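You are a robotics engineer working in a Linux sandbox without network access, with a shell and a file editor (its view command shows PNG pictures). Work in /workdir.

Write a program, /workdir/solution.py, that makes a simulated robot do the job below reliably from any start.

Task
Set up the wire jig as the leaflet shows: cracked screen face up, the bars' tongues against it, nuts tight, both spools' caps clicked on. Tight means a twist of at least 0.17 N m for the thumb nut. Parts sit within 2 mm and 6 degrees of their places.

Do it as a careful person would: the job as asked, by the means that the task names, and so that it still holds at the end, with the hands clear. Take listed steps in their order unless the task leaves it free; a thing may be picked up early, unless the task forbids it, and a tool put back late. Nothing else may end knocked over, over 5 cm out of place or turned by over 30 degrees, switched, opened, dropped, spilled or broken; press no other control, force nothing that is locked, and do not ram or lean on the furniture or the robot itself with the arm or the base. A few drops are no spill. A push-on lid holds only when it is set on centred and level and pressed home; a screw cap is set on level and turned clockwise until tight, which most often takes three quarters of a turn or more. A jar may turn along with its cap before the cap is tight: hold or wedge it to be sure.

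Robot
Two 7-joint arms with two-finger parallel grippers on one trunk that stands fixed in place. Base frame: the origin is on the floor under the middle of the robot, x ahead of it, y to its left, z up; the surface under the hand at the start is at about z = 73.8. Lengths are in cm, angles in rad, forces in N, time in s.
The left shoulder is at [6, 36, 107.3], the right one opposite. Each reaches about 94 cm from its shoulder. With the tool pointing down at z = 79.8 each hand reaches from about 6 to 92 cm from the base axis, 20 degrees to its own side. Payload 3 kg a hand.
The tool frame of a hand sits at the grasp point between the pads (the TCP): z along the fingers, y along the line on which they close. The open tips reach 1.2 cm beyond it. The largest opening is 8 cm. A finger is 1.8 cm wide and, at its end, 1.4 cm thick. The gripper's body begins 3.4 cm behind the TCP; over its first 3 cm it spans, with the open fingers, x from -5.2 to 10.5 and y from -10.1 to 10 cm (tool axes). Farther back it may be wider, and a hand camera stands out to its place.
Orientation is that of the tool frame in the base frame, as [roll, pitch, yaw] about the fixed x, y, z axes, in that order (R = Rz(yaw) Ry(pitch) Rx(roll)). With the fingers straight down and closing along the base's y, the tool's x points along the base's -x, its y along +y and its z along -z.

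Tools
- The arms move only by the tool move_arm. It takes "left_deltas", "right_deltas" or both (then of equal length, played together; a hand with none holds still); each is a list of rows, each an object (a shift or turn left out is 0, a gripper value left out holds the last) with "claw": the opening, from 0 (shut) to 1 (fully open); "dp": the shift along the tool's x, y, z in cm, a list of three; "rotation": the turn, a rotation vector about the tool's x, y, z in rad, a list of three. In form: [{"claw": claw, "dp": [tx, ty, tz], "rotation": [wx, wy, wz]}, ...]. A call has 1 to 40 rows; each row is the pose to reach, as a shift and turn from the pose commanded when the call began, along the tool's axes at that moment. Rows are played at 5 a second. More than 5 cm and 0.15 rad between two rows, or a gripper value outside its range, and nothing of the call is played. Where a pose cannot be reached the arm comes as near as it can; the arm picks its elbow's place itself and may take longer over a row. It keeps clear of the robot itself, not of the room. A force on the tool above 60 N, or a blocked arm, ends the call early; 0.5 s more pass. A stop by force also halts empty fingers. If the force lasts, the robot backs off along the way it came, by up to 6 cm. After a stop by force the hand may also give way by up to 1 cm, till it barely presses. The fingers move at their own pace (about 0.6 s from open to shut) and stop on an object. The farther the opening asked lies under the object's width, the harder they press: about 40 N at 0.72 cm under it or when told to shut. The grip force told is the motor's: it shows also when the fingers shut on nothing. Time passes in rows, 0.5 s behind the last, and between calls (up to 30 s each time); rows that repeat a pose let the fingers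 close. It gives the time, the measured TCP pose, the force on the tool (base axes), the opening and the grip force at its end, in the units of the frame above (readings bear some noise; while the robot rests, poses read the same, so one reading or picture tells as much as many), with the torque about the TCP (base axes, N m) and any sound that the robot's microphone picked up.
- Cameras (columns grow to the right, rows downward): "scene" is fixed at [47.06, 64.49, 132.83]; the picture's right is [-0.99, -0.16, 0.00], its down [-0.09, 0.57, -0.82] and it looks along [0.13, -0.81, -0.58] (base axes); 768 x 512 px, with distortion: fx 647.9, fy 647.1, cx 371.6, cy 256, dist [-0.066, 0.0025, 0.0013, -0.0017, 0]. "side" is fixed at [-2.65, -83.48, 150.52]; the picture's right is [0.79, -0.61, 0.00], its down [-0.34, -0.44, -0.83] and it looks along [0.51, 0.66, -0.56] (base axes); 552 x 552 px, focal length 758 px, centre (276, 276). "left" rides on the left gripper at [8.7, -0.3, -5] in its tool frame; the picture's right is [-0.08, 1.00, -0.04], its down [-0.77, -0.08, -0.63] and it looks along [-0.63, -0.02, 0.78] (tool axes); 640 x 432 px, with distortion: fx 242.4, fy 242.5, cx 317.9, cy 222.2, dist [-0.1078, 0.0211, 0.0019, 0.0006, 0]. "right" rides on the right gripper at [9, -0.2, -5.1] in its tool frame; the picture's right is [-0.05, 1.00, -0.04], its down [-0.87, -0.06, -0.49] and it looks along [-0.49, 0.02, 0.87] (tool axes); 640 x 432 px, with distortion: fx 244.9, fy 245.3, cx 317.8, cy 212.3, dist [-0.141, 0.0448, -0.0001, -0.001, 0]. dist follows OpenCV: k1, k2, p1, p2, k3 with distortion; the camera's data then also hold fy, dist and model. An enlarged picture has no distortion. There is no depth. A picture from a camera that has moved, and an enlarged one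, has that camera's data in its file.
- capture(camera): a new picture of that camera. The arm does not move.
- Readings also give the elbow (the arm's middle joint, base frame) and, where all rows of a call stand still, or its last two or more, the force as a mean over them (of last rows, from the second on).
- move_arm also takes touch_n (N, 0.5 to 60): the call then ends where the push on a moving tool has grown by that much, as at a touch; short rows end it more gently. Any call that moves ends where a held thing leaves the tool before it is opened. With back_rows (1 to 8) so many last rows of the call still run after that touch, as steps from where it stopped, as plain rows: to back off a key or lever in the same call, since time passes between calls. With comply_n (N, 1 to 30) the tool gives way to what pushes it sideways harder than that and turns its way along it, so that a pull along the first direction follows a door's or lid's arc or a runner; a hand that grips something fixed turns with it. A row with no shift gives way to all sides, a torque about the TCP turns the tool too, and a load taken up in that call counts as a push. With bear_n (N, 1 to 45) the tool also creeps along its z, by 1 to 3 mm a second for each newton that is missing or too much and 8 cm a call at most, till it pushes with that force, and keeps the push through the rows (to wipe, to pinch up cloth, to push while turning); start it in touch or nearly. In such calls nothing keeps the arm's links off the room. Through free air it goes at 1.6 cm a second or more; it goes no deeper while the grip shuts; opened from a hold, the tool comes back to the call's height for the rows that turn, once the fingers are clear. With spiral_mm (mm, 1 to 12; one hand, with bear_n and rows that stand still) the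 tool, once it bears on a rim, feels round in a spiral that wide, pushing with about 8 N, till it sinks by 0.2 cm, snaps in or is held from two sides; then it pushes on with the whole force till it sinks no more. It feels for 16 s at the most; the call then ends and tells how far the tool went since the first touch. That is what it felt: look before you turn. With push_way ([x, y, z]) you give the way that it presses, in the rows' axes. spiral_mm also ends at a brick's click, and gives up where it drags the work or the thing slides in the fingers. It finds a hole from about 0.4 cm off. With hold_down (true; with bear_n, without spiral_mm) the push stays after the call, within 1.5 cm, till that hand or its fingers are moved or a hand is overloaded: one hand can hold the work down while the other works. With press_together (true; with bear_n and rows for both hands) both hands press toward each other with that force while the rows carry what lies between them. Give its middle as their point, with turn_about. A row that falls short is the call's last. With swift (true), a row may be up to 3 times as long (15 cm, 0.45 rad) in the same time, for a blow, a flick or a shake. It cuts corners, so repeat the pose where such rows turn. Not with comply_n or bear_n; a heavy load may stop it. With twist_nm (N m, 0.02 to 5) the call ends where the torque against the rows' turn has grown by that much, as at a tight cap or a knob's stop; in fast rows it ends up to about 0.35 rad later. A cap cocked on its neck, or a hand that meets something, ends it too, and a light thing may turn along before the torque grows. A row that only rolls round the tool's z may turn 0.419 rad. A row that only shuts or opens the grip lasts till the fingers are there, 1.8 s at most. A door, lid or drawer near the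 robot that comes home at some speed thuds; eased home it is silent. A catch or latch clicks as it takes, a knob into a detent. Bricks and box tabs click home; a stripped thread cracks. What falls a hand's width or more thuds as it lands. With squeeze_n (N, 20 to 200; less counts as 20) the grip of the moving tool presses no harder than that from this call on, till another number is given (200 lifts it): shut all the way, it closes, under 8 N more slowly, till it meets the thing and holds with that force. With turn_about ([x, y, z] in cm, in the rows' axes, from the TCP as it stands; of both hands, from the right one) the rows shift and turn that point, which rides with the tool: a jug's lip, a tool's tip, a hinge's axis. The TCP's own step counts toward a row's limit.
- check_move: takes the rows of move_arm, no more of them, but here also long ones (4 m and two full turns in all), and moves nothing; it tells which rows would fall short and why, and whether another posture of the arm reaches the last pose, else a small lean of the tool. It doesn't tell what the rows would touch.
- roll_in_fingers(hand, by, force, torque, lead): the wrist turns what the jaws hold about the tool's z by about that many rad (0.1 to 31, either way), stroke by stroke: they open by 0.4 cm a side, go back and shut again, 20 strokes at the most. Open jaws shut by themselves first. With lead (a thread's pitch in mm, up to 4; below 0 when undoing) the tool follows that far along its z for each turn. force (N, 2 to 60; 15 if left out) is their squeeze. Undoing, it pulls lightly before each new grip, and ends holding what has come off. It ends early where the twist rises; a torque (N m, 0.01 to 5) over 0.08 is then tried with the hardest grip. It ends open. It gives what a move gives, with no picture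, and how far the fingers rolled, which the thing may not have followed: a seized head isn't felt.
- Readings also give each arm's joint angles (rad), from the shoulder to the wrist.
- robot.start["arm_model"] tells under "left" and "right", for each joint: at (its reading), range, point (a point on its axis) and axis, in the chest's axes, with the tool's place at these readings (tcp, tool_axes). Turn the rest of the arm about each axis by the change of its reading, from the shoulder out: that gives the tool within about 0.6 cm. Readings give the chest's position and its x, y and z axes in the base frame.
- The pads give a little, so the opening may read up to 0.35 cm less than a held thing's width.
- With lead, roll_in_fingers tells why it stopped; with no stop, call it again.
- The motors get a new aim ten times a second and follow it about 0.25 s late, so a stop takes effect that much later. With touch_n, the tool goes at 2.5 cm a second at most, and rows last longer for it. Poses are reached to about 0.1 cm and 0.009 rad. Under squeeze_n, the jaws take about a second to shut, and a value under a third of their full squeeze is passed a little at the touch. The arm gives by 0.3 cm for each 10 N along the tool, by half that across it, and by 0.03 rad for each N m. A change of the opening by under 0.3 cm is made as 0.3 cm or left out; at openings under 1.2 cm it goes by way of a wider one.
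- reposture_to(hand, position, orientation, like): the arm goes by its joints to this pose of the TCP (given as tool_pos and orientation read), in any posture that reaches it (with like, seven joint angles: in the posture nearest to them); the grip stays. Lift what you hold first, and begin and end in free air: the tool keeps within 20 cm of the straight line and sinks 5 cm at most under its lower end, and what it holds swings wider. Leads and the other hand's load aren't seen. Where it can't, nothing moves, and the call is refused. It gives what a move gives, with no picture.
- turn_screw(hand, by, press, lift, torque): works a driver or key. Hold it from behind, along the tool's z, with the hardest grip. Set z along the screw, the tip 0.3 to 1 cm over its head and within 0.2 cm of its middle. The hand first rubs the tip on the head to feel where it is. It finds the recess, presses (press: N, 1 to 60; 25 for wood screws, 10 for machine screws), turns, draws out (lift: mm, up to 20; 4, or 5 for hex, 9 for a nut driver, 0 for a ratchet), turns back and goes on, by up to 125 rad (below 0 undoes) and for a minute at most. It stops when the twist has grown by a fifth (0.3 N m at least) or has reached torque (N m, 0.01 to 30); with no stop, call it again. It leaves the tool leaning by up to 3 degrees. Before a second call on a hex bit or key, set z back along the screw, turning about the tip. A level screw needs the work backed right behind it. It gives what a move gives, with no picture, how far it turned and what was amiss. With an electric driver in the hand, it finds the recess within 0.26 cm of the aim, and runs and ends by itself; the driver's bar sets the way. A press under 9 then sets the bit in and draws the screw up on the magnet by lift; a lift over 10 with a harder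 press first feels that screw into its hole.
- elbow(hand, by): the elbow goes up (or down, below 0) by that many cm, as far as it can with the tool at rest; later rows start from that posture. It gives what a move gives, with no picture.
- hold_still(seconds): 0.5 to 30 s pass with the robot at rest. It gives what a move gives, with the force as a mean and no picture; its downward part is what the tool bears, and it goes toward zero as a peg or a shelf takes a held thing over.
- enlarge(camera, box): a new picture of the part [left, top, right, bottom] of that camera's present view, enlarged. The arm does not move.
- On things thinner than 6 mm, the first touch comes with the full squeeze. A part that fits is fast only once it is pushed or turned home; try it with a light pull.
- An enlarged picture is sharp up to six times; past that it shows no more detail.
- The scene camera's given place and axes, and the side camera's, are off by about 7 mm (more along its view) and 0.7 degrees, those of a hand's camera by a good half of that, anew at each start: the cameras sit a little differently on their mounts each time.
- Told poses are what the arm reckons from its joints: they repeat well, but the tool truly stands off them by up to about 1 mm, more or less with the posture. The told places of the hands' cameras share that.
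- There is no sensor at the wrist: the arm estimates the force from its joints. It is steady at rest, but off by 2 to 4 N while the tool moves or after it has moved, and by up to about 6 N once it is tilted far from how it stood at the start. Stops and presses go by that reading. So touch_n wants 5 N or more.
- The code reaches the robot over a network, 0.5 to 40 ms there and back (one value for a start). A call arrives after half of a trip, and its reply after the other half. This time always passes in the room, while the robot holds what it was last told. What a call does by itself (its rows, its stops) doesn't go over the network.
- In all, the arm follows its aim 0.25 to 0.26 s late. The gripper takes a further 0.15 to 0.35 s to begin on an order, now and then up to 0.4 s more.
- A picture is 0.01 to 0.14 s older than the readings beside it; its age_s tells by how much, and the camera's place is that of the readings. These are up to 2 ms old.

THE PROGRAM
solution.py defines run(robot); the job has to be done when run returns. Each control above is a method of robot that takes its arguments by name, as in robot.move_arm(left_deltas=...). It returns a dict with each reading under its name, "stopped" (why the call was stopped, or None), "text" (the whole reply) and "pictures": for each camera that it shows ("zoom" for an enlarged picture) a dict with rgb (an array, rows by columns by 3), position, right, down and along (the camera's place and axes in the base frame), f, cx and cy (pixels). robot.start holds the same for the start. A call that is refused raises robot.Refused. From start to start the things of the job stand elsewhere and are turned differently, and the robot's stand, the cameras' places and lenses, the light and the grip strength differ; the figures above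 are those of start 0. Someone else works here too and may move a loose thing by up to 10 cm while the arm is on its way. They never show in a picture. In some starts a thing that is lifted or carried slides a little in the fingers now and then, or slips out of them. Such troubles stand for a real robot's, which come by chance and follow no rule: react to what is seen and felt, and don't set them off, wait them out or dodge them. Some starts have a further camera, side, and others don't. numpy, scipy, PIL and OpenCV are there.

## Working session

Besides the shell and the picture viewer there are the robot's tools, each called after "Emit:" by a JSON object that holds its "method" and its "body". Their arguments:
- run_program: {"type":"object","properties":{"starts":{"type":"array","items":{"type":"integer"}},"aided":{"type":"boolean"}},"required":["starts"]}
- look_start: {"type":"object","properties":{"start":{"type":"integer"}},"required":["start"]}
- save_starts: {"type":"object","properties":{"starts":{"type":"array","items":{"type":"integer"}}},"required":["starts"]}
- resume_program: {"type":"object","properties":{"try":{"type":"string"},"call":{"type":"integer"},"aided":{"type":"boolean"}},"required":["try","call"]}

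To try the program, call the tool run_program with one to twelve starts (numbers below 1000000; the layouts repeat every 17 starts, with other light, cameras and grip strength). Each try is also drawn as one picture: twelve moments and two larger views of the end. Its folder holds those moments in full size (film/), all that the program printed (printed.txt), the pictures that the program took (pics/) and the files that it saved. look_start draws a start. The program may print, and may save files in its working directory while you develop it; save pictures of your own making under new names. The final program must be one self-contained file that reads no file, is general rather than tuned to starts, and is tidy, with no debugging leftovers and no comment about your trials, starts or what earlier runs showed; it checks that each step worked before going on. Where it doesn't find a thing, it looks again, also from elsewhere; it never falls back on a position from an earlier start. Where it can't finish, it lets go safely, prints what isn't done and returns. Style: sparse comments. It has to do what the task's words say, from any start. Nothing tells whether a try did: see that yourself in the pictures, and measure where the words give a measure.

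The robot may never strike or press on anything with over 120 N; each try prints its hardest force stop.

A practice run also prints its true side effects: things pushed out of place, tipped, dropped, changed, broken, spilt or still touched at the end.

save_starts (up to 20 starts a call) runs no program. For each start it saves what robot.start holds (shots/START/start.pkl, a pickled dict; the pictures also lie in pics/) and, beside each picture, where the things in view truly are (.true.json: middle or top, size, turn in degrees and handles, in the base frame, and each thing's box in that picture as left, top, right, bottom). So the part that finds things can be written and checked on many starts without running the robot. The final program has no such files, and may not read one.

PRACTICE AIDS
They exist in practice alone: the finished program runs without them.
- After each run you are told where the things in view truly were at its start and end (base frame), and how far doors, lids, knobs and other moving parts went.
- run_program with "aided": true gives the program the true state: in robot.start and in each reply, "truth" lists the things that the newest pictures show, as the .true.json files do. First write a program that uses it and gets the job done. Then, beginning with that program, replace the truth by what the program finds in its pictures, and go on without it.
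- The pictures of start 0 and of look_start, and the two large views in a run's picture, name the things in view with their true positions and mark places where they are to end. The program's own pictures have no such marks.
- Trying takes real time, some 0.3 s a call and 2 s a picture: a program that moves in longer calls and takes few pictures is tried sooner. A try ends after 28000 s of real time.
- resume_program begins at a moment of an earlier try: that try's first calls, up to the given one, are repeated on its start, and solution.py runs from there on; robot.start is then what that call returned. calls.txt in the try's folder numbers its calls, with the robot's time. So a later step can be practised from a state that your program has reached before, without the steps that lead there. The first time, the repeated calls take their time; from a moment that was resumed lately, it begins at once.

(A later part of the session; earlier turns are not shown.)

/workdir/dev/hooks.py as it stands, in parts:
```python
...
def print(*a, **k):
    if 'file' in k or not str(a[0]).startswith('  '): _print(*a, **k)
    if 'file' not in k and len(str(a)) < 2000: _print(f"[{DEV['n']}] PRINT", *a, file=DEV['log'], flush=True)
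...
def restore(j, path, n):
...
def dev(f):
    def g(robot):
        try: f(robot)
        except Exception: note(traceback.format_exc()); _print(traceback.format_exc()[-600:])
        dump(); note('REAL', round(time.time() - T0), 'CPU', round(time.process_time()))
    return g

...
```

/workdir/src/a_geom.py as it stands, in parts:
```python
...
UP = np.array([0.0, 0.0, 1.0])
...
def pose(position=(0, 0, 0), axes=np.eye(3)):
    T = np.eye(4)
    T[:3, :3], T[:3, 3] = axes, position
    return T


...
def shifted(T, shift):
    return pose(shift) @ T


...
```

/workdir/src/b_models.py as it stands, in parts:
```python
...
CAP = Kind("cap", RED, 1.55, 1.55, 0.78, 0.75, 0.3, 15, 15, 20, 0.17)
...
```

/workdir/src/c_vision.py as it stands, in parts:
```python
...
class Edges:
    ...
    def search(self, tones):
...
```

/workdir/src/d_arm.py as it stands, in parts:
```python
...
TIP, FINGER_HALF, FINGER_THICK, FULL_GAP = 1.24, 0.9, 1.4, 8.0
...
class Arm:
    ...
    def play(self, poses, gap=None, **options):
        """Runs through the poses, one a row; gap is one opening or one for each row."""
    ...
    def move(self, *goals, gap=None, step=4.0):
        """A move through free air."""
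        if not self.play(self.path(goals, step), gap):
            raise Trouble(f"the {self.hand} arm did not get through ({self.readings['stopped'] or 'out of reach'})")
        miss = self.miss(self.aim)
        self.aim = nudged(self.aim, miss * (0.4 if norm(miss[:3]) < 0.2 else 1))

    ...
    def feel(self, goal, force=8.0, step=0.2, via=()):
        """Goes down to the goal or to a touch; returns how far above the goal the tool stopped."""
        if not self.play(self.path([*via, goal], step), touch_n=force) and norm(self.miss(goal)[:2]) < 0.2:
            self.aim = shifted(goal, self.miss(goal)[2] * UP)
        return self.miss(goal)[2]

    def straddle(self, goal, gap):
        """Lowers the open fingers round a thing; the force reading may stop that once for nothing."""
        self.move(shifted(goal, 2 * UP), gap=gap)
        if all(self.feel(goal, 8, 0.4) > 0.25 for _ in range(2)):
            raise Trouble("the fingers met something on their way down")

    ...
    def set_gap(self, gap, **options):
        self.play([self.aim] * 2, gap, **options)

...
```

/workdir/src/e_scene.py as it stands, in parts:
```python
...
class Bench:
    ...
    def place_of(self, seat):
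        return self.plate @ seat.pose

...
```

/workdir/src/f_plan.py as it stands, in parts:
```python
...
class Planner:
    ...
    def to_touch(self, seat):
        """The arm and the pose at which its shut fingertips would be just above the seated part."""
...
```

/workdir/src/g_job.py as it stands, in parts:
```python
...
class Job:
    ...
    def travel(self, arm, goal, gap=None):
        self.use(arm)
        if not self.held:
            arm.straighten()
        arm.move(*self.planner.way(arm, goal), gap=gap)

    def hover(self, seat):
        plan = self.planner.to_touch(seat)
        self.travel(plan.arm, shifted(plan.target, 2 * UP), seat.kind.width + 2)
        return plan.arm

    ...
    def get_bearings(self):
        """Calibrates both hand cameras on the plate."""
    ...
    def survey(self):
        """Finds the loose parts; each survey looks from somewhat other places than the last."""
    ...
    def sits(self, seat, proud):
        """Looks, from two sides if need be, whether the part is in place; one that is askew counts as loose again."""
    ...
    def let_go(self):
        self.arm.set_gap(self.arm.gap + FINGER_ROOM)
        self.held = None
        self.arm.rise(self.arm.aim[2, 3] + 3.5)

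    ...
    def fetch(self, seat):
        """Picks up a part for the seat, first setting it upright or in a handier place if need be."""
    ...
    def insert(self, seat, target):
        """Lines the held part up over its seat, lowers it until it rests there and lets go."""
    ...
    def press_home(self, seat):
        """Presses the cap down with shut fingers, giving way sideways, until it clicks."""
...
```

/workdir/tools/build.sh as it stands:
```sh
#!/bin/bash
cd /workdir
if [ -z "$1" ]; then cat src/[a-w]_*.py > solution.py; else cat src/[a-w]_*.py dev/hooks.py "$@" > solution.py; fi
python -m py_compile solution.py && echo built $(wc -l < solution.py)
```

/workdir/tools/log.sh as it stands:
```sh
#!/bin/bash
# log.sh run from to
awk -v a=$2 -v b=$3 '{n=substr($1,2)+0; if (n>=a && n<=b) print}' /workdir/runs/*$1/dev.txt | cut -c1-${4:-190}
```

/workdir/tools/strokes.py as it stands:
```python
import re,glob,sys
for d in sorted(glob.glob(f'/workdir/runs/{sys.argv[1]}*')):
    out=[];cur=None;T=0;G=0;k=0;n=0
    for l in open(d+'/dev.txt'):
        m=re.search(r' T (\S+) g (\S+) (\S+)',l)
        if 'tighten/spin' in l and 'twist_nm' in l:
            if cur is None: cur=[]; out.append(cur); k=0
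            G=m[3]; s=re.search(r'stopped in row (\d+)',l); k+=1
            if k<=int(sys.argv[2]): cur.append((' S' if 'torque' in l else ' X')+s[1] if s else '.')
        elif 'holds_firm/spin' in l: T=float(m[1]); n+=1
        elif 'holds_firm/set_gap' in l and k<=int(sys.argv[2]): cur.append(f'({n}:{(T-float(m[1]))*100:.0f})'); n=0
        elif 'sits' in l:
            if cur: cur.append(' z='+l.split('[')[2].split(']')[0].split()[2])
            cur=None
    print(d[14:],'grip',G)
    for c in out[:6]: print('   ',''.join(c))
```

```bash
cd /workdir; python tools/strokes.py 031 20; grep -h "sits far cap\|sits near cap" runs/031_start3406/dev.txt | cut -c1-160; n=$(grep "sits far cap" runs/031_start3406/dev.txt | head -1 | sed 's/\].*//; s/\[//'); tools/log.sh 031_start3406 $((n-10)) $((n+25)) 200; grep -B3 -A3 "passed its limit" runs/031_start3405/dev.txt | cut -c1-200; grep "sits cracked screen" runs/031_start*/dev.txt | cut -c1-130
```

```text
031_start3400 grip 45.9
    . S8(3:2)..... S6(1:43)(1:16)(1:44) z=0.006
     S10(1:2)...... S5(1:24)(1:54) z=0.033
    ... S3(1:2)... S9(3:15) S4(1:37)(1:18)(1:60) z=0.031
    . S6(3:9)..... S8(1:30)(1:25) z=0.021
031_start3401 grip 51.1
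    .. S5(7:-9) S6(7:-7).. S4(6:1) S4(3:-1)... S9(1:41)(1:72) z=0.05
    .. S10(7:-3). S11(7:1) S4(7:1) S9(7:1)... S6(1:34)(3:43) z=0.022
    ........ S12(4:31)(2:38) z=0.056
    ........ S12(1:15) S4(1:21)(1:57) z=0.044
031_start3402 grip 44.2
    .... S12(7:1) S13(7:1) S7(7:1). S6(1:37)(2:39) z=0.007
    ....... S12(1:34)(1:51) z=0.018
    .. S4(2:1).. S12(7:0).. S11(4:43)(1:28) z=0.031
    ....... S12(1:41)(1:27) z=0.002
031_start3403 grip 44.9
    ......... S8(1:35)(1:58) z=0.029
    ......... S9(1:30)(1:46) z=0.039
     S13(7:0)........ S8(2:48)(2:52) z=0.025
    ......... S9(1:30)(1:55) z=0.016
031_start3404 grip 48.3
    ......... S7(1:32)(1:46) z=0.008
    ......... S7(1:33)(1:66) z=0.021
    ......... S7(1:51)(1:42) z=0.018
    ......... S6(1:29)(1:42) z=0.048
031_start3405 grip 38.2
     S9(7:-1)......... S4(2:39)(1:29) z=0.024
    .. S11(7:1)...... S13(1:31)(1:42) z=0.012
    . S5(7:2)...... S12(7:1). S8(1:23)(3:37) z=0.016
    ... S8(7:1)...... S4(1:34)(1:35) z=0.009
031_start3406 grip 48.0
     S13(7:2)....... S4(1:47)(1:38) z=0.027
    ........ S5(1:37)(1:31) z=-0.021
    ....... S4(7:0) S12(5:56)(1:45) z=0.03
    ....... S13(2:43)(1:40) z=0.013
031_start3407 grip 49.6
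    ........ S5(1:21) S4(1:36)(1:40) z=0.054
    ........ S6(1:38)(1:49) z=0.036
    ........ S6(1:49)(1:33) z=0.043
    ..... S13(7:2).. S6(1:28)(1:68) z=0.042
031_start3408 grip 47.0
    ...... S11(4:33)(2:43) z=0.034
    ...... S11(7:5) S4(2:39)(1:43) z=-0.003
    ...... S12(1:33)(1:31) z=0.023
    ...... S12(1:26)(3:34) z=0.001
031_start3409 grip 48.7
    ........ S5(1:37)(1:53) z=0.03
    ........ S5(1:17) S3(1:34)(1:59) z=0.006
    ........ S6(1:51)(1:42) z=0.027
    ........ S5(4:44)(1:51) z=0.043
031_start3410 grip 32.3
    ......... S12(1:39)(1:42) z=0.009
    ........ S13(1:1) S13(1:45)(3:29) z=-0.005
    ......... S11(4:35)(3:53) z=0.032
    ...... S4(7:1)... S10(3:51)(2:16)(2:29) z=0.006
031_start3411 grip 48.8
    ...... S13(1:29)(3:38) z=0.02
    .... S4(7:-1).. S9(7:35)(1:32) z=0.015
    ...... S12(1:41)(1:44) z=0.049
    ...... S12(2:51)(1:24) z=0.025
[609]    sits far cap 0.91 [-0.008  0.006  0.17 ] [ 0.  -0.1 -0. ]
[616]    sits far cap 0.92 [-0.006  0.019  0.156] [ 0. -0.  0.]
[637]    sits near cap 0.95 [-0.009  0.017  0.148] [-0.1 -0.1  0. ]
[644]    sits near cap 0.91 [-0.002 -0.012  0.021] [-0.1  0.   0. ]
[599]    fit ['cap'] 0.92 [79.865 10.594 80.124] d [ 0.023  0.004 -0.01 ] r [ 0.1  0.1 -0. ]
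[599]    fit ['plate'] 0.87 [73.754 10.348 76.467] d [ 0.001 -0.096 -0.013] r [0.  0.  0.4]
[600] insert/move L1 t 1077.8 [79.94, 10.48, 81.25] F [-0.4, -1.6, -0.2] T 0.04 g 1.5 18.8 J 0.4 1.1 -0.1 -0.7 
[602]    fit ['cap'] 0.88 [79.919 10.553 79.547] d [-0.004  0.003  0.002] r [-0.1  0.1  0. ]
[602]    fit ['plate'] 0.87 [73.766 10.355 76.475] d [ 0.011  0.008 -0.005] r [0. 0. 0.]
[603] insert/move L1 t 1079.7 [79.94, 10.52, 81.03] F [0.3, -1.1, -0.2] T 0.09 g 1.5 18.3 J 0.4 1.1 -0.1 -0.7 
[604] insert/feel L5 touch_n=6 t 1081.2 [79.93, 10.56, 80.22] F [-0.4, -0.6, 0.0] T 0.07 g 1.5 18.7 J 0.4 1.1 -0.1 -0.7 
[605] insert/feel L4 touch_n=8 t 1082.5 [79.95, 10.56, 79.9] F [-0.9, 0.8, 4.6] T 0.04 g 1.5 18.0 J 0.4 1.1 -0.1 -0.7 
[606] let_go/set_gap L2 t 1084.2 [79.94, 10.56, 79.92] F [0.5, -0.4, 0.3] T 0.02 g 2.4 0.0 J 0.4 1.1 -0.1 -0.7 
[607] rise/move L1 t 1085.1 [79.89, 10.53, 83.15] F [0.8, 0.3, -0.1] T -0.09 g 2.4 0.0 J 0.4 1.1 -0.1 -0.7 
[609]    fit ['plate'] 0.88 [73.742 10.353 76.451] d [-0.024 -0.002 -0.029] r [ 0.   0.  -0.2]
[609]    sits far cap 0.91 [-0.008  0.006  0.17 ] [ 0.  -0.1 -0. ]
[610] travel/move L3 t 1088.6 [79.95, 10.5, 82.5] F [-0.3, -1.2, 0.2] T -0.08 g 0.0 34.9 J 0.4 1.1 -0.0 -0.7 
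[611] press_home/set_gap L2 t 1089.5 [79.96, 10.5, 82.51] F [-0.3, -1.3, 0.3] T -0.08 g 0.0 34.8 J 0.4 1.1 -0.0 -0.7 
[612] press_home/feel L10 touch_n=6 t 1092.2 [79.95, 10.54, 81.07] F [-0.5, -0.7, 1.4] T -0.01 g 0.0 35.4 J 0.4 1.1 -0.0 -0.7 stopped in row 10 (left hand): touch heard: snap heard
[613] press_home/move L3 t 1093.3 [79.94, 10.57, 83.39] F [-1.0, -0.5, -0.1] T -0.03 g 0.0 34.9 J 0.4 1.1 -0.0 -0.7 
[614] press_home/set_gap L2 t 1094.6 [79.92, 10.56, 83.48] F [-0.3, -1.0, 0.3] T -0.07 g 3.6 0.1 J 0.4 1.1 -0.0 -0.7 
[616]    fit ['plate'] 0.89 [73.771 10.369 76.431] d [ 0.03   0.016 -0.049] r [ 0.  0. -0.]
[616]    sits far cap 0.92 [-0.006  0.019  0.156] [ 0. -0.  0.]
[617] rise/move L5 t 1098.3 [79.93, 10.48, 102.01] F [0.2, -1.1, -0.7] T -0.05 g 3.6 0.1 J 0.4 0.9 -0.0 -0.7 
[618] park/move L14 t 1101.7 [40.05, 48.14, 107.99] F [0.0, -2.2, -0.6] T -0.06 g 3.6 0.1 J 0.0 -0.6 -0.3 -0.2 
[619] travel/move R19 t 1106.1 [64.98, -2.28, 79.96] F [-1.9, -0.5, 0.5] T -0.08 g 4.6 0.0 J 0.6 0.8 -0.1 -0.6 
[621]    part cap 0.88 [64.992 -2.327 75.054] d [ 0.042 -0.029 -0.004] r [ 0.2 -0.   0. ] slope 0 1.8
[621] PLAN cap 0.2 right pitch 0 slopes 0 0 w 1.6 at [64.992 -2.327 75.054] to [67.586 10.182 78.036]
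[622] straddle/move R1 t 1110.5 [64.9, -2.26, 78.66] F [-2.3, 0.1, 2.8] T -0.18 g 2.5 0.0 J 0.6 0.8 -0.1 -0.6 
[623] <genexpr>/feel R5 touch_n=8 t 1112.0 [64.92, -2.17, 76.67] F [-0.5, 0.6, 2.9] T -0.1 g 2.5 0.1 J 0.6 0.8 -0.1 -0.6 
[624] pick/set_gap R2 squeeze_n=20 t 1113.5 [64.92, -2.17, 76.68] F [-0.6, 0.6, 2.9] T -0.1 g 1.52 18.7 J 0.6 0.8 -0.1 -0.6 
[625] travel/move R7 t 1115.4 [67.53, 10.36, 81.68] F [-1.1, -0.7, 1.1] T -0.06 g 1.52 18.8 J 0.7 1.0 -0.1 -0.7 
[627]    fit ['cap'] 0.91 [67.541 10.247 80.103] d [-0.054  0.03  -0.007] r [-0.2 -0.  -0. ]
[627]    fit ['plate'] 0.71 [73.755 10.426 76.458] d [-0.016  0.056 -0.022] r [-0.   0.  -0.4]
[628] insert/move R1 t 1117.3 [67.62, 10.37, 81.21] F [-1.2, -1.1, 2.0] T -0.05 g 1.52 19.0 J 0.7 1.1 -0.1 -0.7 
[630]    fit ['cap'] 0.87 [67.624 10.287 79.547] d [-0.002  0.001 -0.005] r [-0.1  0.   0. ]
[630]    fit ['plate'] 0.68 [73.746 10.424 76.444] d [-0.009 -0.001 -0.036] r [-0.  0. -0.]
[630]    fit ['plate'] 0.67 [73.744 10.423 76.445] d [ 0.289 -0.003 -0.035] r [-0.  0. -0.]
[630]    fit ['plate'] 0.68 [73.749 10.427 76.441] d [-0.306  0.002 -0.039] r [-0.  0. -0.]
[630]    fit ['plate'] 0.67 [73.744 10.421 76.446] d [-0.011  0.296 -0.034] r [-0.  0. -0.]
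[630]    fit ['plate'] 0.67 [73.742 10.42  76.448] d [ 0.288  0.294 -0.032] r [-0.  0. -0.]
[630]    fit ['plate'] 0.69 [73.75  10.427 76.44 ] d [-0.305  0.301 -0.04 ] r [-0.  0. -0.]
[630]    fit ['plate'] 0.67 [73.748 10.428 76.441] d [-0.007 -0.298 -0.039] r [-0.  0. -0.]
[630]    fit ['plate'] 0.67 [73.746 10.426 76.443] d [ 0.291 -0.3   -0.037] r [-0.  0. -0.]
[630]    fit ['plate'] 0.29 [73.926 10.679 76.507] d [-0.129 -0.047  0.027] r [-0.   0.  -0.9]
[630]    fit ['plate'] 0.67 [73.746 10.422 76.444] d [-0.011  0.208 -0.036] r [-0.   0.   1.9]
[630]    fit ['plate'] 0.49 [73.751 10.01  76.459] d [ 0.001  0.009 -0.021] r [-0.  -0.   0.3]
[630]    fit ['plate'] 0.41 [73.731  9.684 76.473] d [ 0.002  0.    -0.007] r [-0.  -0.   0.3]
[630]    fit ['plate'] 0.38 [73.684  9.321 76.453] d [-0.006 -0.047 -0.027] r [-0.  -0.  -0.2]
[631] insert/move R1 t 1121.1 [67.61, 10.36, 80.93] F [-0.8, -1.4, 1.6] T -0.1 g 1.52 18.7 J 0.7 1.1 -0.1 -0.7 
[632] insert/feel R5 touch_n=6 t 1122.6 [67.56, 10.34, 80.08] F [-0.4, -0.9, 2.6] T -0.02 g 1.52 18.4 J 0.7 1.1 -0.1 -0.7 
[633] insert/feel R4 touch_n=8 t 1123.9 [67.57, 10.39, 79.82] F [-3.0, -2.9, 7.9] T 0.01 g 1.52 18.8 J 0.7 1.1 -0.0 -0.7 
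[634] let_go/set_gap R2 t 1126.0 [67.57, 10.38, 79.84] F [-0.1, -1.8, 2.9] T 0.02 g 2.42 0.1 J 0.7 1.1 -0.0 -0.7 
[714]    part cap 0.84 [ 35.099 -34.324  73.997] d [-0.046  0.006  0.016] r [0. 0. 0.] slope 0 1.8
[714] PLAN cap 5.6 right pitch 8 slopes 0 0 w 1.5 at [ 35.099 -34.324  73.997] to [ 56.578 -10.223  77.494]
[715] straddle/move R1 t 1284.9 [35.21, -34.41, 77.69] F [1.6, 0.4, -0.5] T 0.2 g 2.4 0.1 J 0.2 0.2 -0.1 0.1 
[716] <genexpr>/feel R5 touch_n=8 t 1286.6 [35.2, -34.36, 75.91] F [0.4, -0.4, -1.9] T 0.14 g 2.4 0.2 J 0.1 0.2 0.0 -0.0 stopped in row 5 (right hand): the force on the tool passed its limit at 60 N (
[717] pick/set_gap R2 squeeze_n=20 t 1288.1 [35.21, -34.36, 75.92] F [0.3, -0.4, -1.9] T 0.13 g 1.46 19.0 J 0.1 0.2 0.0 -0.0  stops so far: 1, the hardest at 60 N stops so far
[718] travel/move R17 t 1292.0 [56.56, -10.08, 81.49] F [1.4, -0.1, -0.7] T 0.1 g 1.46 19.0 J 0.4 0.5 0.1 -0.7  stops so far: 1, the hardest at 60 N stops so far
[720]    fit ['cap'] 0.93 [ 56.465 -10.119  79.605] d [-0.019 -0.004 -0.022] r [-0.1  0.1  0. ]
runs/031_start3400/dev.txt:[81]    sits cracked screen 0.99 [-0.01   0.019  0.047] [-0.  -0.   0.1]
runs/031_start3400/dev.txt:[587]    sits cracked screen 1.0 [ 0.013 -0.021  0.057] [ 0.  -0.   0.2]
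runs/031_start3401/dev.txt:[82]    sits cracked screen 0.98 [-0.061  0.039  0.046] [-0.   0.   0.1]
runs/031_start3401/dev.txt:[334]    sits cracked screen 0.98 [-0.006  0.028  0.05 ] [0.1 0.  0.1]
runs/031_start3401/dev.txt:[393]    sits cracked screen 0.99 [-0.009  0.044  0.058] [ 0.  -0.   0.1]
runs/031_start3401/dev.txt:[811]    sits cracked screen 0.98 [-0.033 -0.024  0.056] [0. 0. 0.]
runs/031_start3402/dev.txt:[91]    sits cracked screen 1.0 [-0.105  0.013  0.043] [-0.   0.1 -0.2]
runs/031_start3402/dev.txt:[604]    sits cracked screen 0.93 [-0.036  0.033  0.075] [-0.  -0.1  0.1]
runs/031_start3403/dev.txt:[79]    sits cracked screen 0.96 [0.018 0.025 0.048] [-0.   0.1 -0.2]
runs/031_start3403/dev.txt:[576]    sits cracked screen 0.99 [-0.008 -0.075  0.028] [ 0.2  0.1 -0.2]
runs/031_start3404/dev.txt:[84]    sits cracked screen 1.0 [ 0.019 -0.028  0.056] [ 0.   0.  -0.3]
runs/031_start3404/dev.txt:[591]    sits cracked screen 1.0 [-0.011 -0.057  0.065] [ 0.1 -0.1 -0.3]
runs/031_start3405/dev.txt:[103]    sits cracked screen 0.26 [ 0.087 -0.222 -0.295] [0.5 1.7 0.5]
runs/031_start3405/dev.txt:[106]    sits cracked screen 0.47 [ 0.282 -0.093 -0.29 ] [-3.5 -0.1 -0. ]
runs/031_start3405/dev.txt:[127]    sits cracked screen 1.0 [-0.036 -0.017  0.033] [-0.1  0.1 -0. ]
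runs/031_start3405/dev.txt:[345]    sits cracked screen 0.97 [-0.001 -0.035  0.059] [ 0.1  0.  -0. ]
runs/031_start3405/dev.txt:[749]    sits cracked screen 1.0 [ 0.051 -0.003  0.046] [-0.1  0.1 -0. ]
runs/031_start3406/dev.txt:[79]    sits cracked screen 0.94 [-0.03  -0.03   0.061] [ 0.   0.  -0.1]
runs/031_start3406/dev.txt:[473]    sits cracked screen 1.0 [0.085 0.025 0.048] [-0. -0.  0.]
runs/031_start3406/dev.txt:[647]    sits cracked screen 0.99 [0.078 0.006 0.053] [-0.   0.1  0.3]
runs/031_start3407/dev.txt:[93]    sits cracked screen 1.0 [-0.038 -0.042  0.051] [ 0.  0. -0.]
runs/031_start3407/dev.txt:[616]    sits cracked screen 1.0 [0.004 0.022 0.071] [ 0.   0.1 -0.3]
runs/031_start3408/dev.txt:[80]    sits cracked screen 0.93 [0.049 0.04  0.06 ] [ 0.  -0.  -0.1]
runs/031_start3408/dev.txt:[577]    sits cracked screen 0.99 [0.011 0.015 0.039] [-0.   0.1 -0. ]
runs/031_start3409/dev.txt:[81]    sits cracked screen 0.96 [-0.086  0.038  0.045] [0.1 0.1 0. ]
runs/031_start3409/dev.txt:[590]    sits cracked screen 0.95 [-0.027 -0.001  0.025] [ 0.   0.1 -0.3]
runs/031_start3410/dev.txt:[82]    sits cracked screen 0.99 [ 0.014 -0.003  0.049] [-0.   0.1 -0.1]
runs/031_start3410/dev.txt:[619]    sits cracked screen 1.0 [ 0.006 -0.027  0.052] [-0.   0.1 -0. ]
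runs/031_start3411/dev.txt:[79]    sits cracked screen 0.96 [0.075 0.029 0.045] [-0.  -0.1  0. ]
runs/031_start3411/dev.txt:[187]    sits cracked screen 1.0 [0.001 0.025 0.045] [ 0.  -0.1  0.1]
runs/031_start3411/dev.txt:[604]    sits cracked screen 1.0 [-0.003 -0.002  0.065] [0.  0.  0.3]
```

```bash
cd /workdir && cat > tools/caps.py <<'E'
import glob,re,sys
for d in sorted(sum((glob.glob(f'/workdir/runs/{p}_start*') for p in sys.argv[1:]),[])):
    try: L=open(d+'/dev.txt').read().split('\n')
    except: continue
    out=[]
    for l in L:
        m=re.search(r'sits \w+ cap [\d.]+ \[\s*(\S+)\s+(\S+)\s+([-\d.]+)',l)
        if m: out.append('z'+m.group(3))
        elif ('press_home/feel' in l or 'press_home/play' in l or 'fit_part/press_home' in l or 'snap' in l):
            f=re.search(r'F \[.*?, .*?, (.*?)\]',l).group(1)
            out.append(('I' if 'insert' in l else '')+f.split('.')[0]+('*' if 'snap' in l else ''))
    print(d.split('/')[-1],' '.join(out))
E
python tools/caps.py 029 030 031; grep "snap" runs/031_start3406/dev.txt | cut -c1-420
```

```text
029_start14 z0.163 1 5 8 9* z0.035 z0.106 0* z0.126
029_start16 z0.136 0 3 6* z0.017 I0* z0.06 z0.067
029_start1700 z0.144 1 5 9 12 16 18* z0.024 z0.164 0 6 8 12 16* z0.031
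029_start1701 z0.165 0* z0.028 I5* z0.034 z0.033
029_start1702 z0.144 4 10 12 16 22 25 29 33 37* z0.021 z0.138 2 9 12 17 24 27* z0.041
029_start1703 z0.132 0 6 10 13 18 22* z0.008 z0.187 2 5 11 14 20 22* z0.053
029_start1707 z0.147 1 6 9 11 16* z0.007 z0.131 1 6 9* z0.013
029_start1709 z0.174 1 4 8 10 15 16 21 23 24 28 32 39* z0.032 z0.191 -0 3 7 10 16 19 24 26 29 34* z0.101
029_start5 z0.116 1 7 9 13 18 22 27 31 34* z0.01 z0.171 1 6 12 17 24 26* z0.064
029_start6 z0.141 1 6 9 12 16 19 24 27 29 33 36* z0.016 z0.172 -1 1 6 9 13 15 21 23 29 31 34 37* z0.066
030_start14 z0.166 1 5 7 9 12* z0.049 z0.166 1 6 7* z0.057
030_start1704 z0.113 -1 1 6 9 14 16 20 24 26* z0.018 z0.171 1 4 9 11 17 20 25 27 33 35 36* z0.044
030_start1705 z0.119 2 5 11 14 20 23 27* z-0.008 z0.149 1 8 11 16 23 26 28* z0.04
030_start1706 z0.129 0 4 7 10 14 17 20 25* z0.012 z0.163 1 6 8 11 16 19 23 25* z0.019
030_start1708 z0.143 -0 3 6 9 13 15 18* z0.031 z0.154 2 7 11 13 18 21 24* z0.049
030_start1710 z0.142 0 5 8 10* z0.029 z-0.065 z-0.055 z0.148 0 5 8 11* z0.057
030_start1711 z0.145 0 2 8 12 17 21 27 30 32* z0.041 z0.154 1 4 9 12 17 19* z0.008
030_start1712 z0.082 0 3 8 12 18 21 25* z-0.007 z0.148 0 7 10 14 21 24* z0.029
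030_start1713 z-0.127 z0.241 z0.163 2 7 9 12 15 18 23 25 28 31 35 36* z0.024 z0.152 1 6 9 12 17 20 25 28 31* z0.048
030_start1714 
030_start1715 z0.128 1 3 8 11 16 19 23 26 31 33 36 38* z0.028 z0.145 0 3 9 13 18 22 27 31 34 39 41* z0.034
030_start1716 I1* z0.025 z0.026 z0.16 1 6 9* z0.036
031_start3400 z0.134 2 6 9 12 16* z0.024 z0.178 0 5 9 13* z0.051
031_start3401 z0.157 0 3 8 10 14 17 20 23 27 29 32 36 37 41* z0.045 z0.122 0 3 7 10 16 19 24 26 32 34 38* z0.005
031_start3402 z0.135 1 6 10 13 18 20* z0.012 z0.177 0 7 11 15 22* z0.045
031_start3403 z0.165 0 5 9 12 18 20* z0.03 z0.122 0 5 8 11 16* z0.048
031_start3404 z0.129 -0 2 6 8 13 15* z0.028 z0.133 0 4 8 10* z0.025
031_start3405 z0.14 -0 2 8 11 17 21 26 29 34 36* z0.008 z0.139 -0 5 9 14 20 24 30 33 37 41* z0.01
031_start3406 z0.17 1* z0.156 z0.148 2* z0.021
031_start3407 z0.131 -0 3 7 9 14 17 22 25 29 32 36 40* z0.008 z0.166 -0 5 7 11 17 20 26 29 34 37* z0.049
031_start3408 z0.162 2 7 9 12 16 19 24 25 28 32 35 37 40* z0.032 z0.148 0 3 8 11 16 19 25 27 31* z0.026
031_start3409 z0.171 2 4 9 11 15* z0.016 z0.167 1 6 7* z0.046
031_start3410 z0.13 1 6 9 12 17 20 25 28 31* z0.022 z0.158 -0 3 9 13 19 20* z0.029
031_start3411 z0.12 1 4 9 12 18 20* z0.009 z0.189 0 3 7 11 16 18 22* z0.06
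[612] press_home/feel L10 touch_n=6 t 1092.2 [79.95, 10.54, 81.07] F [-0.5, -0.7, 1.4] T -0.01 g 0.0 35.4 J 0.4 1.1 -0.0 -0.7 stopped in row 10 (left hand): touch heard: snap heard
[640] press_home/feel R11 touch_n=6 t 1136.2 [67.51, 10.37, 80.95] F [-1.0, 0.7, 2.3] T 0.05 g 0.0 25.3 J 0.7 1.1 -0.0 -0.7 stopped in row 11 (right hand): touch heard: snap heard
```

```bash
cd /workdir && cat dev/hooks.py dev/full.py dev/r4.py; tail -5 runs/031_start3406/calls.txt | cut -c1-200
```

```text
# ======== development hooks
import pickle, sys, traceback, time
T0 = time.time()
np.set_printoptions(suppress=True, linewidth=200, precision=3)
DEV = dict(n=0, job=None, states={}, shots=[], log=open('dev.txt', 'w'), fits=[])
def note(*a):
    print(f"[{DEV['n']}]", *a, file=DEV['log'], flush=True)
_print = print
def print(*a, **k):
    if 'file' in k or not str(a[0]).startswith('  '): _print(*a, **k)
    if 'file' not in k and len(str(a)) < 2000: _print(f"[{DEV['n']}] PRINT", *a, file=DEV['log'], flush=True)
def state_of(j):
    b = j.bench
    return dict(plate=b.plate, mat=b.mat, scale=b.scale, seats=[(s.filled, s.done) for s in b.seats],
                loose=[(p.kind.name, p.pose, p.score) for p in b.loose], held=j.held and (j.held.kind.name, j.held.pose),
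                arms=[{k: v for k, v in a.__dict__.items() if k not in ('robot', 'readings', 'lens')} for a in j.arms])
def restore(j, path, n):
    st = pickle.load(open(path, 'rb')) if isinstance(path, str) else path
    s = st[max(k for k in st if k <= n)]; K = {k.name: k for k in KINDS}
    b = j.bench = Bench(s['plate'], s['scale']); b.mat = s['mat']; b.level = b.mat[2, 3] + PLATE_THICK * b.scale; j.planner = Planner(b, j.arms)
    for seat, f in zip(b.seats, s['seats']): seat.filled, seat.done = f
    b.loose = [Part(K[k], *p) for k, *p in s['loose']]
    j.held = s['held'] and Part(K[s['held'][0]], s['held'][1])
    for a, d in zip(j.arms, s['arms']): a.__dict__.update(d)
    DEV['n'] += n
class Spy:
    def __init__(self, r): self.r, self.start, self.Refused = r, r.start, r.Refused
    def __getattr__(self, name):
        def f(**k):
            j = DEV['job']
            if j and j.bench: DEV['states'][DEV['n']] = pickle.loads(pickle.dumps(state_of(j)))
            r = getattr(self.r, name)(**k); DEV['n'] += 1
            if 'truth' in r: DEV['truth'] = r['truth']
            if name not in ('enlarge', 'capture', 'hold_still'):
                h = k.get('hand') or ('left' if 'left_deltas' in k else 'right')
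                who = [f.name for f in traceback.extract_stack()[:-1] if f.name not in ('call', 'play', 'run', '<module>') and 'run_' not in f.name][-2:]
                o = h[0].upper() + ' '.join(str(len(b)) if 'deltas' in a else f'{a}={np.round(b, 2)}' for a, b in k.items() if a != 'hand')
                extra = [l for l in r['text'].split('\n') if l and not l.startswith(('left', 'right', 'chest', 'clock'))]
                if name != 'check_move':
                    note('/'.join(who), o, 't', r['clock'], r[h + '_tool_pos'], 'F', r[h + '_ft_force'], 'T', r[h + '_torque'][2], 'g', r[h + '_finger_gap'], r[h + '_gripper_force'], 'J', *np.round(r[h + '_joint angles'], 1)[[0, 1, 2, 6]], (r['stopped'] or '').split('; the commanded')[0].replace('the force on the tool changed by as much as was asked','touch'), *[l for l in extra if not l.startswith('stopped')], *[a for a in r if not a.startswith(('left', 'right', 'chest', 'clock', 'text', 'stopped', 'truth', 'pict', 'the '))])
            return r
        return f
_init = Job.__init__
def init(self, robot):
    _init(self, Spy(robot)); DEV['job'] = self
Job.__init__ = init
_look = Arm.look
def look(self, points):
    s = _look(self, points); s.n = DEV['n']
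    d = {k: v for k, v in s.__dict__.items() if k != 'fingers'}; d['rgb'] = s.rgb.astype('u1')
    DEV['shots'].append(dict(n=DEV['n'], hand=self.hand, gap=self.gap, shot=d)); return s
Arm.look = look
_fit = fit
def fit(solids, guess, shot, spread, reaches, *a, **k):
    T, sc = _fit(solids, guess, shot, spread, reaches, *a, **k)
    who = [f.name for f in traceback.extract_stack()]
    j = DEV['job']
    if 'scan' not in who and 'measure_seated' not in who and 'view_part' not in who and 'find_plate' not in who:
        name = [n for n, s in j.bench.solids.items() if s[0] is solids[0]]
        DEV['fits'].append((shot.n, name, guess, T, sc, j.bench.scale))
        note('   fit', name, f'{sc:.2f}', T[:3, 3], 'd', (T - guess)[:3, 3], 'r', (rotvec(T @ inv(guess)) / DEG).round(1))
    return T, sc
def dump():
    pickle.dump(DEV['states'], open('state.pkl', 'wb')); pickle.dump((DEV['shots'], DEV['fits']), open('log.pkl', 'wb'))
def dev(f):
    def g(robot):
        try: f(robot)
        except Exception: note(traceback.format_exc()); _print(traceback.format_exc()[-600:])
        dump(); note('REAL', round(time.time() - T0), 'CPU', round(time.process_time()))
    return g

_pick = Job.pick
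def pick(self, plan):
    note('PLAN', plan.part.kind.name, round(plan.cost, 1), plan.arm.hand, 'pitch', round(np.arctan2(plan.grip.pose[2, 0], -plan.grip.pose[2, 2]) / DEG), 'slopes', round(slope_of(plan.part.pose) / DEG), round(slope_of(plan.target) / DEG), 'w', round(plan.grip.width, 1), 'at', plan.part.pose[:3, 3], 'to', plan.target[:3, 3]); return _pick(self, plan)
Job.pick = pick
_survey = Job.survey
def survey(self):
    _survey(self); note('SURVEY', round(self.bench.scale, 4), len(self.bench.loose), *[f"{p.kind.name}{p.pose[:3, 3].round(1).tolist()}{p.score:.2f}" for p in sorted(self.bench.loose, key=lambda p: p.kind.name)])
Job.survey = survey

_vp = Job.view_part
def view_part(self, part, doubt):
    g = part.pose; r = _vp(self, part, doubt); DEV['fits'].append((DEV['n'], [part.kind.name], g, part.pose, part.score, self.bench.scale))
    note('   part', part.kind.name, f'{part.score:.2f}', part.pose[:3, 3], 'd', (part.pose - g)[:3, 3], 'r', (rotvec(part.pose @ inv(g)) / DEG).round(1), 'slope', round(slope_of(part.pose) / DEG), doubt); return r
Job.view_part = view_part
_ms = Bench.measure_seated
def measure_seated(self, shot, seat):
    p = _ms(self, shot, seat); DEV['fits'].append((DEV['n'], [p.kind.name], p.pose, p.pose, p.score, self.scale))
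    off = inv(self.place_of(seat)) @ p.pose; note('   sits', seat.label, round(p.score, 2), off[:3, 3], (rotvec(off) / DEG).round(1)); return p
Bench.measure_seated = measure_seated
_cal = calibrate
def calibrate(*a):
    r = _cal(*a); note('   cal', r[0][:3, 3], (rotvec(r[0]) / DEG).round(2), r[1][:3, 3], round(yaw_of(r[1]) / DEG, 2), round(r[2], 4), len(a[0])); return r
run = dev(run)
@dev
def run(robot):
    j=Job(robot); restore(j,'/workdir/runs/027_start14/state.pkl',269); arm=j.arm=j.arms[0]; b=j.bench
    seat=b.to_do()[0]
    lifted=np.r_[arm.aim[:2,3], b.place_of(seat)[2,3]+0.6+TIP]; opening=2.92
    def z():
        arm.spin(lifted,0); arm.rise(lifted[2]+3.5); j.sits(seat,0); arm.move(pose(lifted,arm.aim[:3,:3]),step=1)
    z()
    for press in (0.3,0.1,0.3):
        arm.spin(lifted,0); arm.set_gap(0,squeeze_n=50); r=[]
        for _ in range(12):
            arm.spin(lifted-press*UP,5*DEG,pace=0.07); r.append((arm.twist,arm.gap,round(arm.force[2])))
        arm.set_gap(opening); note('PROFILE',press,r,arm.twist); z()
    for pace in (0.03,0.06,0.03,0.06,0.1,0.1):
        arm.spin(lifted,-0.3); arm.set_gap(0,squeeze_n=50)
        free=arm.spin(lifted-0.2*UP,45*DEG,pace=pace,twist_nm=0.25); t=arm.twist
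        arm.set_gap(opening); note('SLOW',pace,free,t,arm.twist)
    z()
645 1143.9 s move_arm
646 1144.9 s hold_still
647 1144.9 s enlarge
648 1146.9 s move_arm
649 1150.8 s move_arm
```

```bash
cd /workdir && cat > dev/r5.py <<'E'
@dev
def run(robot):
    j=Job(robot); restore(j,'/workdir/runs/031_start3406/state.pkl',616); b=j.bench
    for a in j.arms: a.aim=a.tool; a.sounds=''
    seat=[s for s in b.seats if s.label=='far cap'][0]
    arm=j.hover(seat); j.sits(seat,0)
    # light pull
    g=pose(b.place_of(seat)[:3,3]+(0.6+TIP)*UP, arm.aim[:3,:3])
    arm.straddle(g,2.5); arm.set_gap(0,squeeze_n=20)
    for k in range(2): arm.play([shifted(arm.aim,0.1*UP)]*2)
    j.let_go(); j.sits(seat,0)
    plan=j.planner.to_touch(seat); j.travel(arm,shifted(plan.target,UP),0); arm.set_gap(0)
    arm.feel(shifted(plan.target,-UP),6)
    for k in range(7): arm.play([shifted(arm.aim,-0.25*UP)])
    arm.move(shifted(plan.target,2*UP),step=1); arm.set_gap(3.5); j.sits(seat,0)
E
tools/build.sh dev/r5.py
```

```text
built 1694
```

Emit:
{"method": "resume_program", "body": {"try": "031_start3406", "call": 616}}

```text
start 3406: the program ran to its end; ended at 1099 s after 10 calls; force stops 2, the hardest at 74 N; side effects: ck bottle tipped; ck bottle was pushed out of place; picture: runs/032_start3406/film.png
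truly, at the start (base frame, cm): cracked screen middle [62.3, 10.7, 75.8], turned 158.0 degrees; clamp bar middle [83.9, 30.7, 75.5], turned 167.0 degrees; clamp bar middle [77.1, 27.4, 75.5], turned 33.0 degrees; clamp bar middle [72.0, 28.9, 75.5], turned -70.0 degrees; clamp bar middle [65.0, 30.1, 75.5], turned 172.0 degrees; wire spool middle [69.6, -6.7, 75.6], turned -113.0 degrees; wire spool middle [67.4, -14.8, 75.6], turned -62.0 degrees; thumb nut middle [80.7, -4.1, 75.7], turned -156.0 degrees; thumb nut middle [83.4, -10.3, 75.7], turned 49.0 degrees; thumb nut middle [74.2, -5.8, 75.7], turned -75.0 degrees; thumb nut middle [73.9, -16.1, 75.7], turned -5.0 degrees; spindle cap middle [65.2, -2.1, 75.8], turned 20.0 degrees; spindle cap middle [58.3, -15.9, 75.8], turned -118.0 degrees; spray cap middle [79.4, -40.4, 75.8], turned 63.0 degrees; spray can middle [73.1, 53.3, 86.2], turned -138.0 degrees; spray bottle middle [92.2, -38.6, 79.3], turned -111.0 degrees
truly, at the end (base frame, cm): cracked screen middle [73.1, 10.1, 76.9], turned 0.0 degrees; clamp bar middle [83.9, 30.7, 75.5], turned 167.0 degrees; clamp bar middle [77.7, 28.5, 75.5], turned 33.0 degrees; clamp bar middle [72.1, 28.9, 75.5], turned -70.0 degrees; clamp bar middle [65.1, 30.1, 75.5], turned 172.0 degrees; wire spool middle [69.6, -6.7, 75.6], turned -113.0 degrees; wire spool middle [67.5, -14.8, 75.6], turned -62.0 degrees; thumb nut middle [75.5, -11.0, 75.7], turned -156.0 degrees; thumb nut middle [83.5, -10.3, 75.7], turned 49.0 degrees; thumb nut middle [74.3, 24.5, 75.7], turned 148.0 degrees; thumb nut middle [73.9, -16.1, 75.7], turned -5.0 degrees; spindle cap middle [65.3, -2.1, 75.8], turned 20.0 degrees; spindle cap middle [58.3, -15.9, 75.8], turned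 -118.0 degrees; wire jig plate middle [73.1, 10.6, 77.0], turned -90.0 degrees; jig board middle [71.5, 10.2, 75.0], turned -90.0 degrees; wire jig leaflet middle [106.5, 14.4, 87.3], turned -102.0 degrees
1653, in g
    try: f(robot)
         ~^^^^^^^
  File "solution.py", line 1685, in run
    arm=j.hover(seat); j.sits(seat,0)
                       ~~~~~~^^^^^^^^
  File "solution.py", line 1314, in sits
    part = bench.measure_seated(self.view_seat(seat), seat)
                                ~~~~~~~~~~~~~~^^^^^^
  File "solution.py", line 1308, in view_seat
    bench.locate_plate(shot, in_view)
    ~~~~~~~~~~~~~~~~~~^^^^^^^^^^^^^^^
  File "solution.py", line 840, in locate_plate
    raise Trouble("the plate is no longer where it lay")
<run_path>.Trouble: the plate is no longer where it lay
```

```bash
cd /workdir && d=$(ls -dt runs/* | head -1); echo $d; grep -v "fit \[" $d/dev.txt | cut -c1-200
```

```text
runs/032_start3406
[619] rise/move R1 t 1077.6 [24.94, -33.75, 104.7] F [1.0, -0.5, 2.6] T 0.09 g 4.9 0.1 J -0.9 -1.4 0.3 0.5  stops so far: 2, the hardest at 74 N stops so far
[620] park/move R14 t 1081.8 [39.88, -47.91, 107.84] F [-1.1, -1.0, 1.1] T -0.2 g 4.9 0.0 J -0.8 -0.7 0.4 -0.6  stops so far: 2, the hardest at 74 N stops so far
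[621] rise/move L1 t 1082.5 [53.73, 15.73, 124.91] F [0.3, -0.9, 0.7] T -0.09 g 3.5 0.1 J -0.9 1.3 2.2 -2.6  stops so far: 2, the hardest at 74 N stops so far
[622] park/move L28 t 1088.6 [40.13, 48.08, 107.95] F [1.4, -1.9, 0.2] T -0.22 g 3.5 0.0 J -2.2 1.2 2.2 0.4  stops so far: 2, the hardest at 74 N stops so far
[623] travel/straighten Lposition=[ 40.13  48.08 107.95] orientation=[3.14 0.   3.14] like=[ 0.   -0.5   0.    2.6   0.    1.05  0.  ] t 1093.8 [40.11, 48.07, 107.94] F [0.1, -1.3, 0.8] T -0.01 g 3.5 
[624] travel/move L17 t 1097.7 [80.1, 10.65, 83.57] F [0.0, -0.8, 0.7] T -0.07 g 3.5 0.0 J 0.3 1.1 0.1 -0.7  stops so far: 2, the hardest at 74 N stops so far
[626] Traceback (most recent call last):
  File "solution.py", line 1653, in g
    try: f(robot)
         ~^^^^^^^
  File "solution.py", line 1685, in run
    arm=j.hover(seat); j.sits(seat,0)
                       ~~~~~~^^^^^^^^
  File "solution.py", line 1314, in sits
    part = bench.measure_seated(self.view_seat(seat), seat)
                                ~~~~~~~~~~~~~~^^^^^^
  File "solution.py", line 1308, in view_seat
    bench.locate_plate(shot, in_view)
    ~~~~~~~~~~~~~~~~~~^^^^^^^^^^^^^^^
  File "solution.py", line 840, in locate_plate
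    raise Trouble("the plate is no longer where it lay")
<run_path>.Trouble: the plate is no longer where it lay

[626] REAL 922 CPU 3
```

```bash
cd /workdir && cat > dev/r5.py <<'E'
@dev
def run(robot):
    j=Job(robot); j.get_bearings(); j.survey(); b=j.bench
    for seat in [s for s in b.seats if s.kind is CAP]:
        target=j.fetch(seat)
        for a in j.arms: a.sounds=''
        j.insert(seat,target); j.sits(seat,0.17)
        j.press_home(seat); j.sits(seat,0)
        plan=j.planner.to_touch(seat); arm=plan.arm; j.travel(arm,shifted(plan.target,UP),0); arm.set_gap(0)
        arm.feel(shifted(plan.target,-UP),6)
        for k in range(6): arm.play([shifted(arm.aim,-0.25*UP)])
        arm.move(shifted(plan.target,2*UP),step=1); arm.set_gap(3.5); j.sits(seat,0)
E
tools/build.sh dev/r5.py
```

```text
built 1691
```

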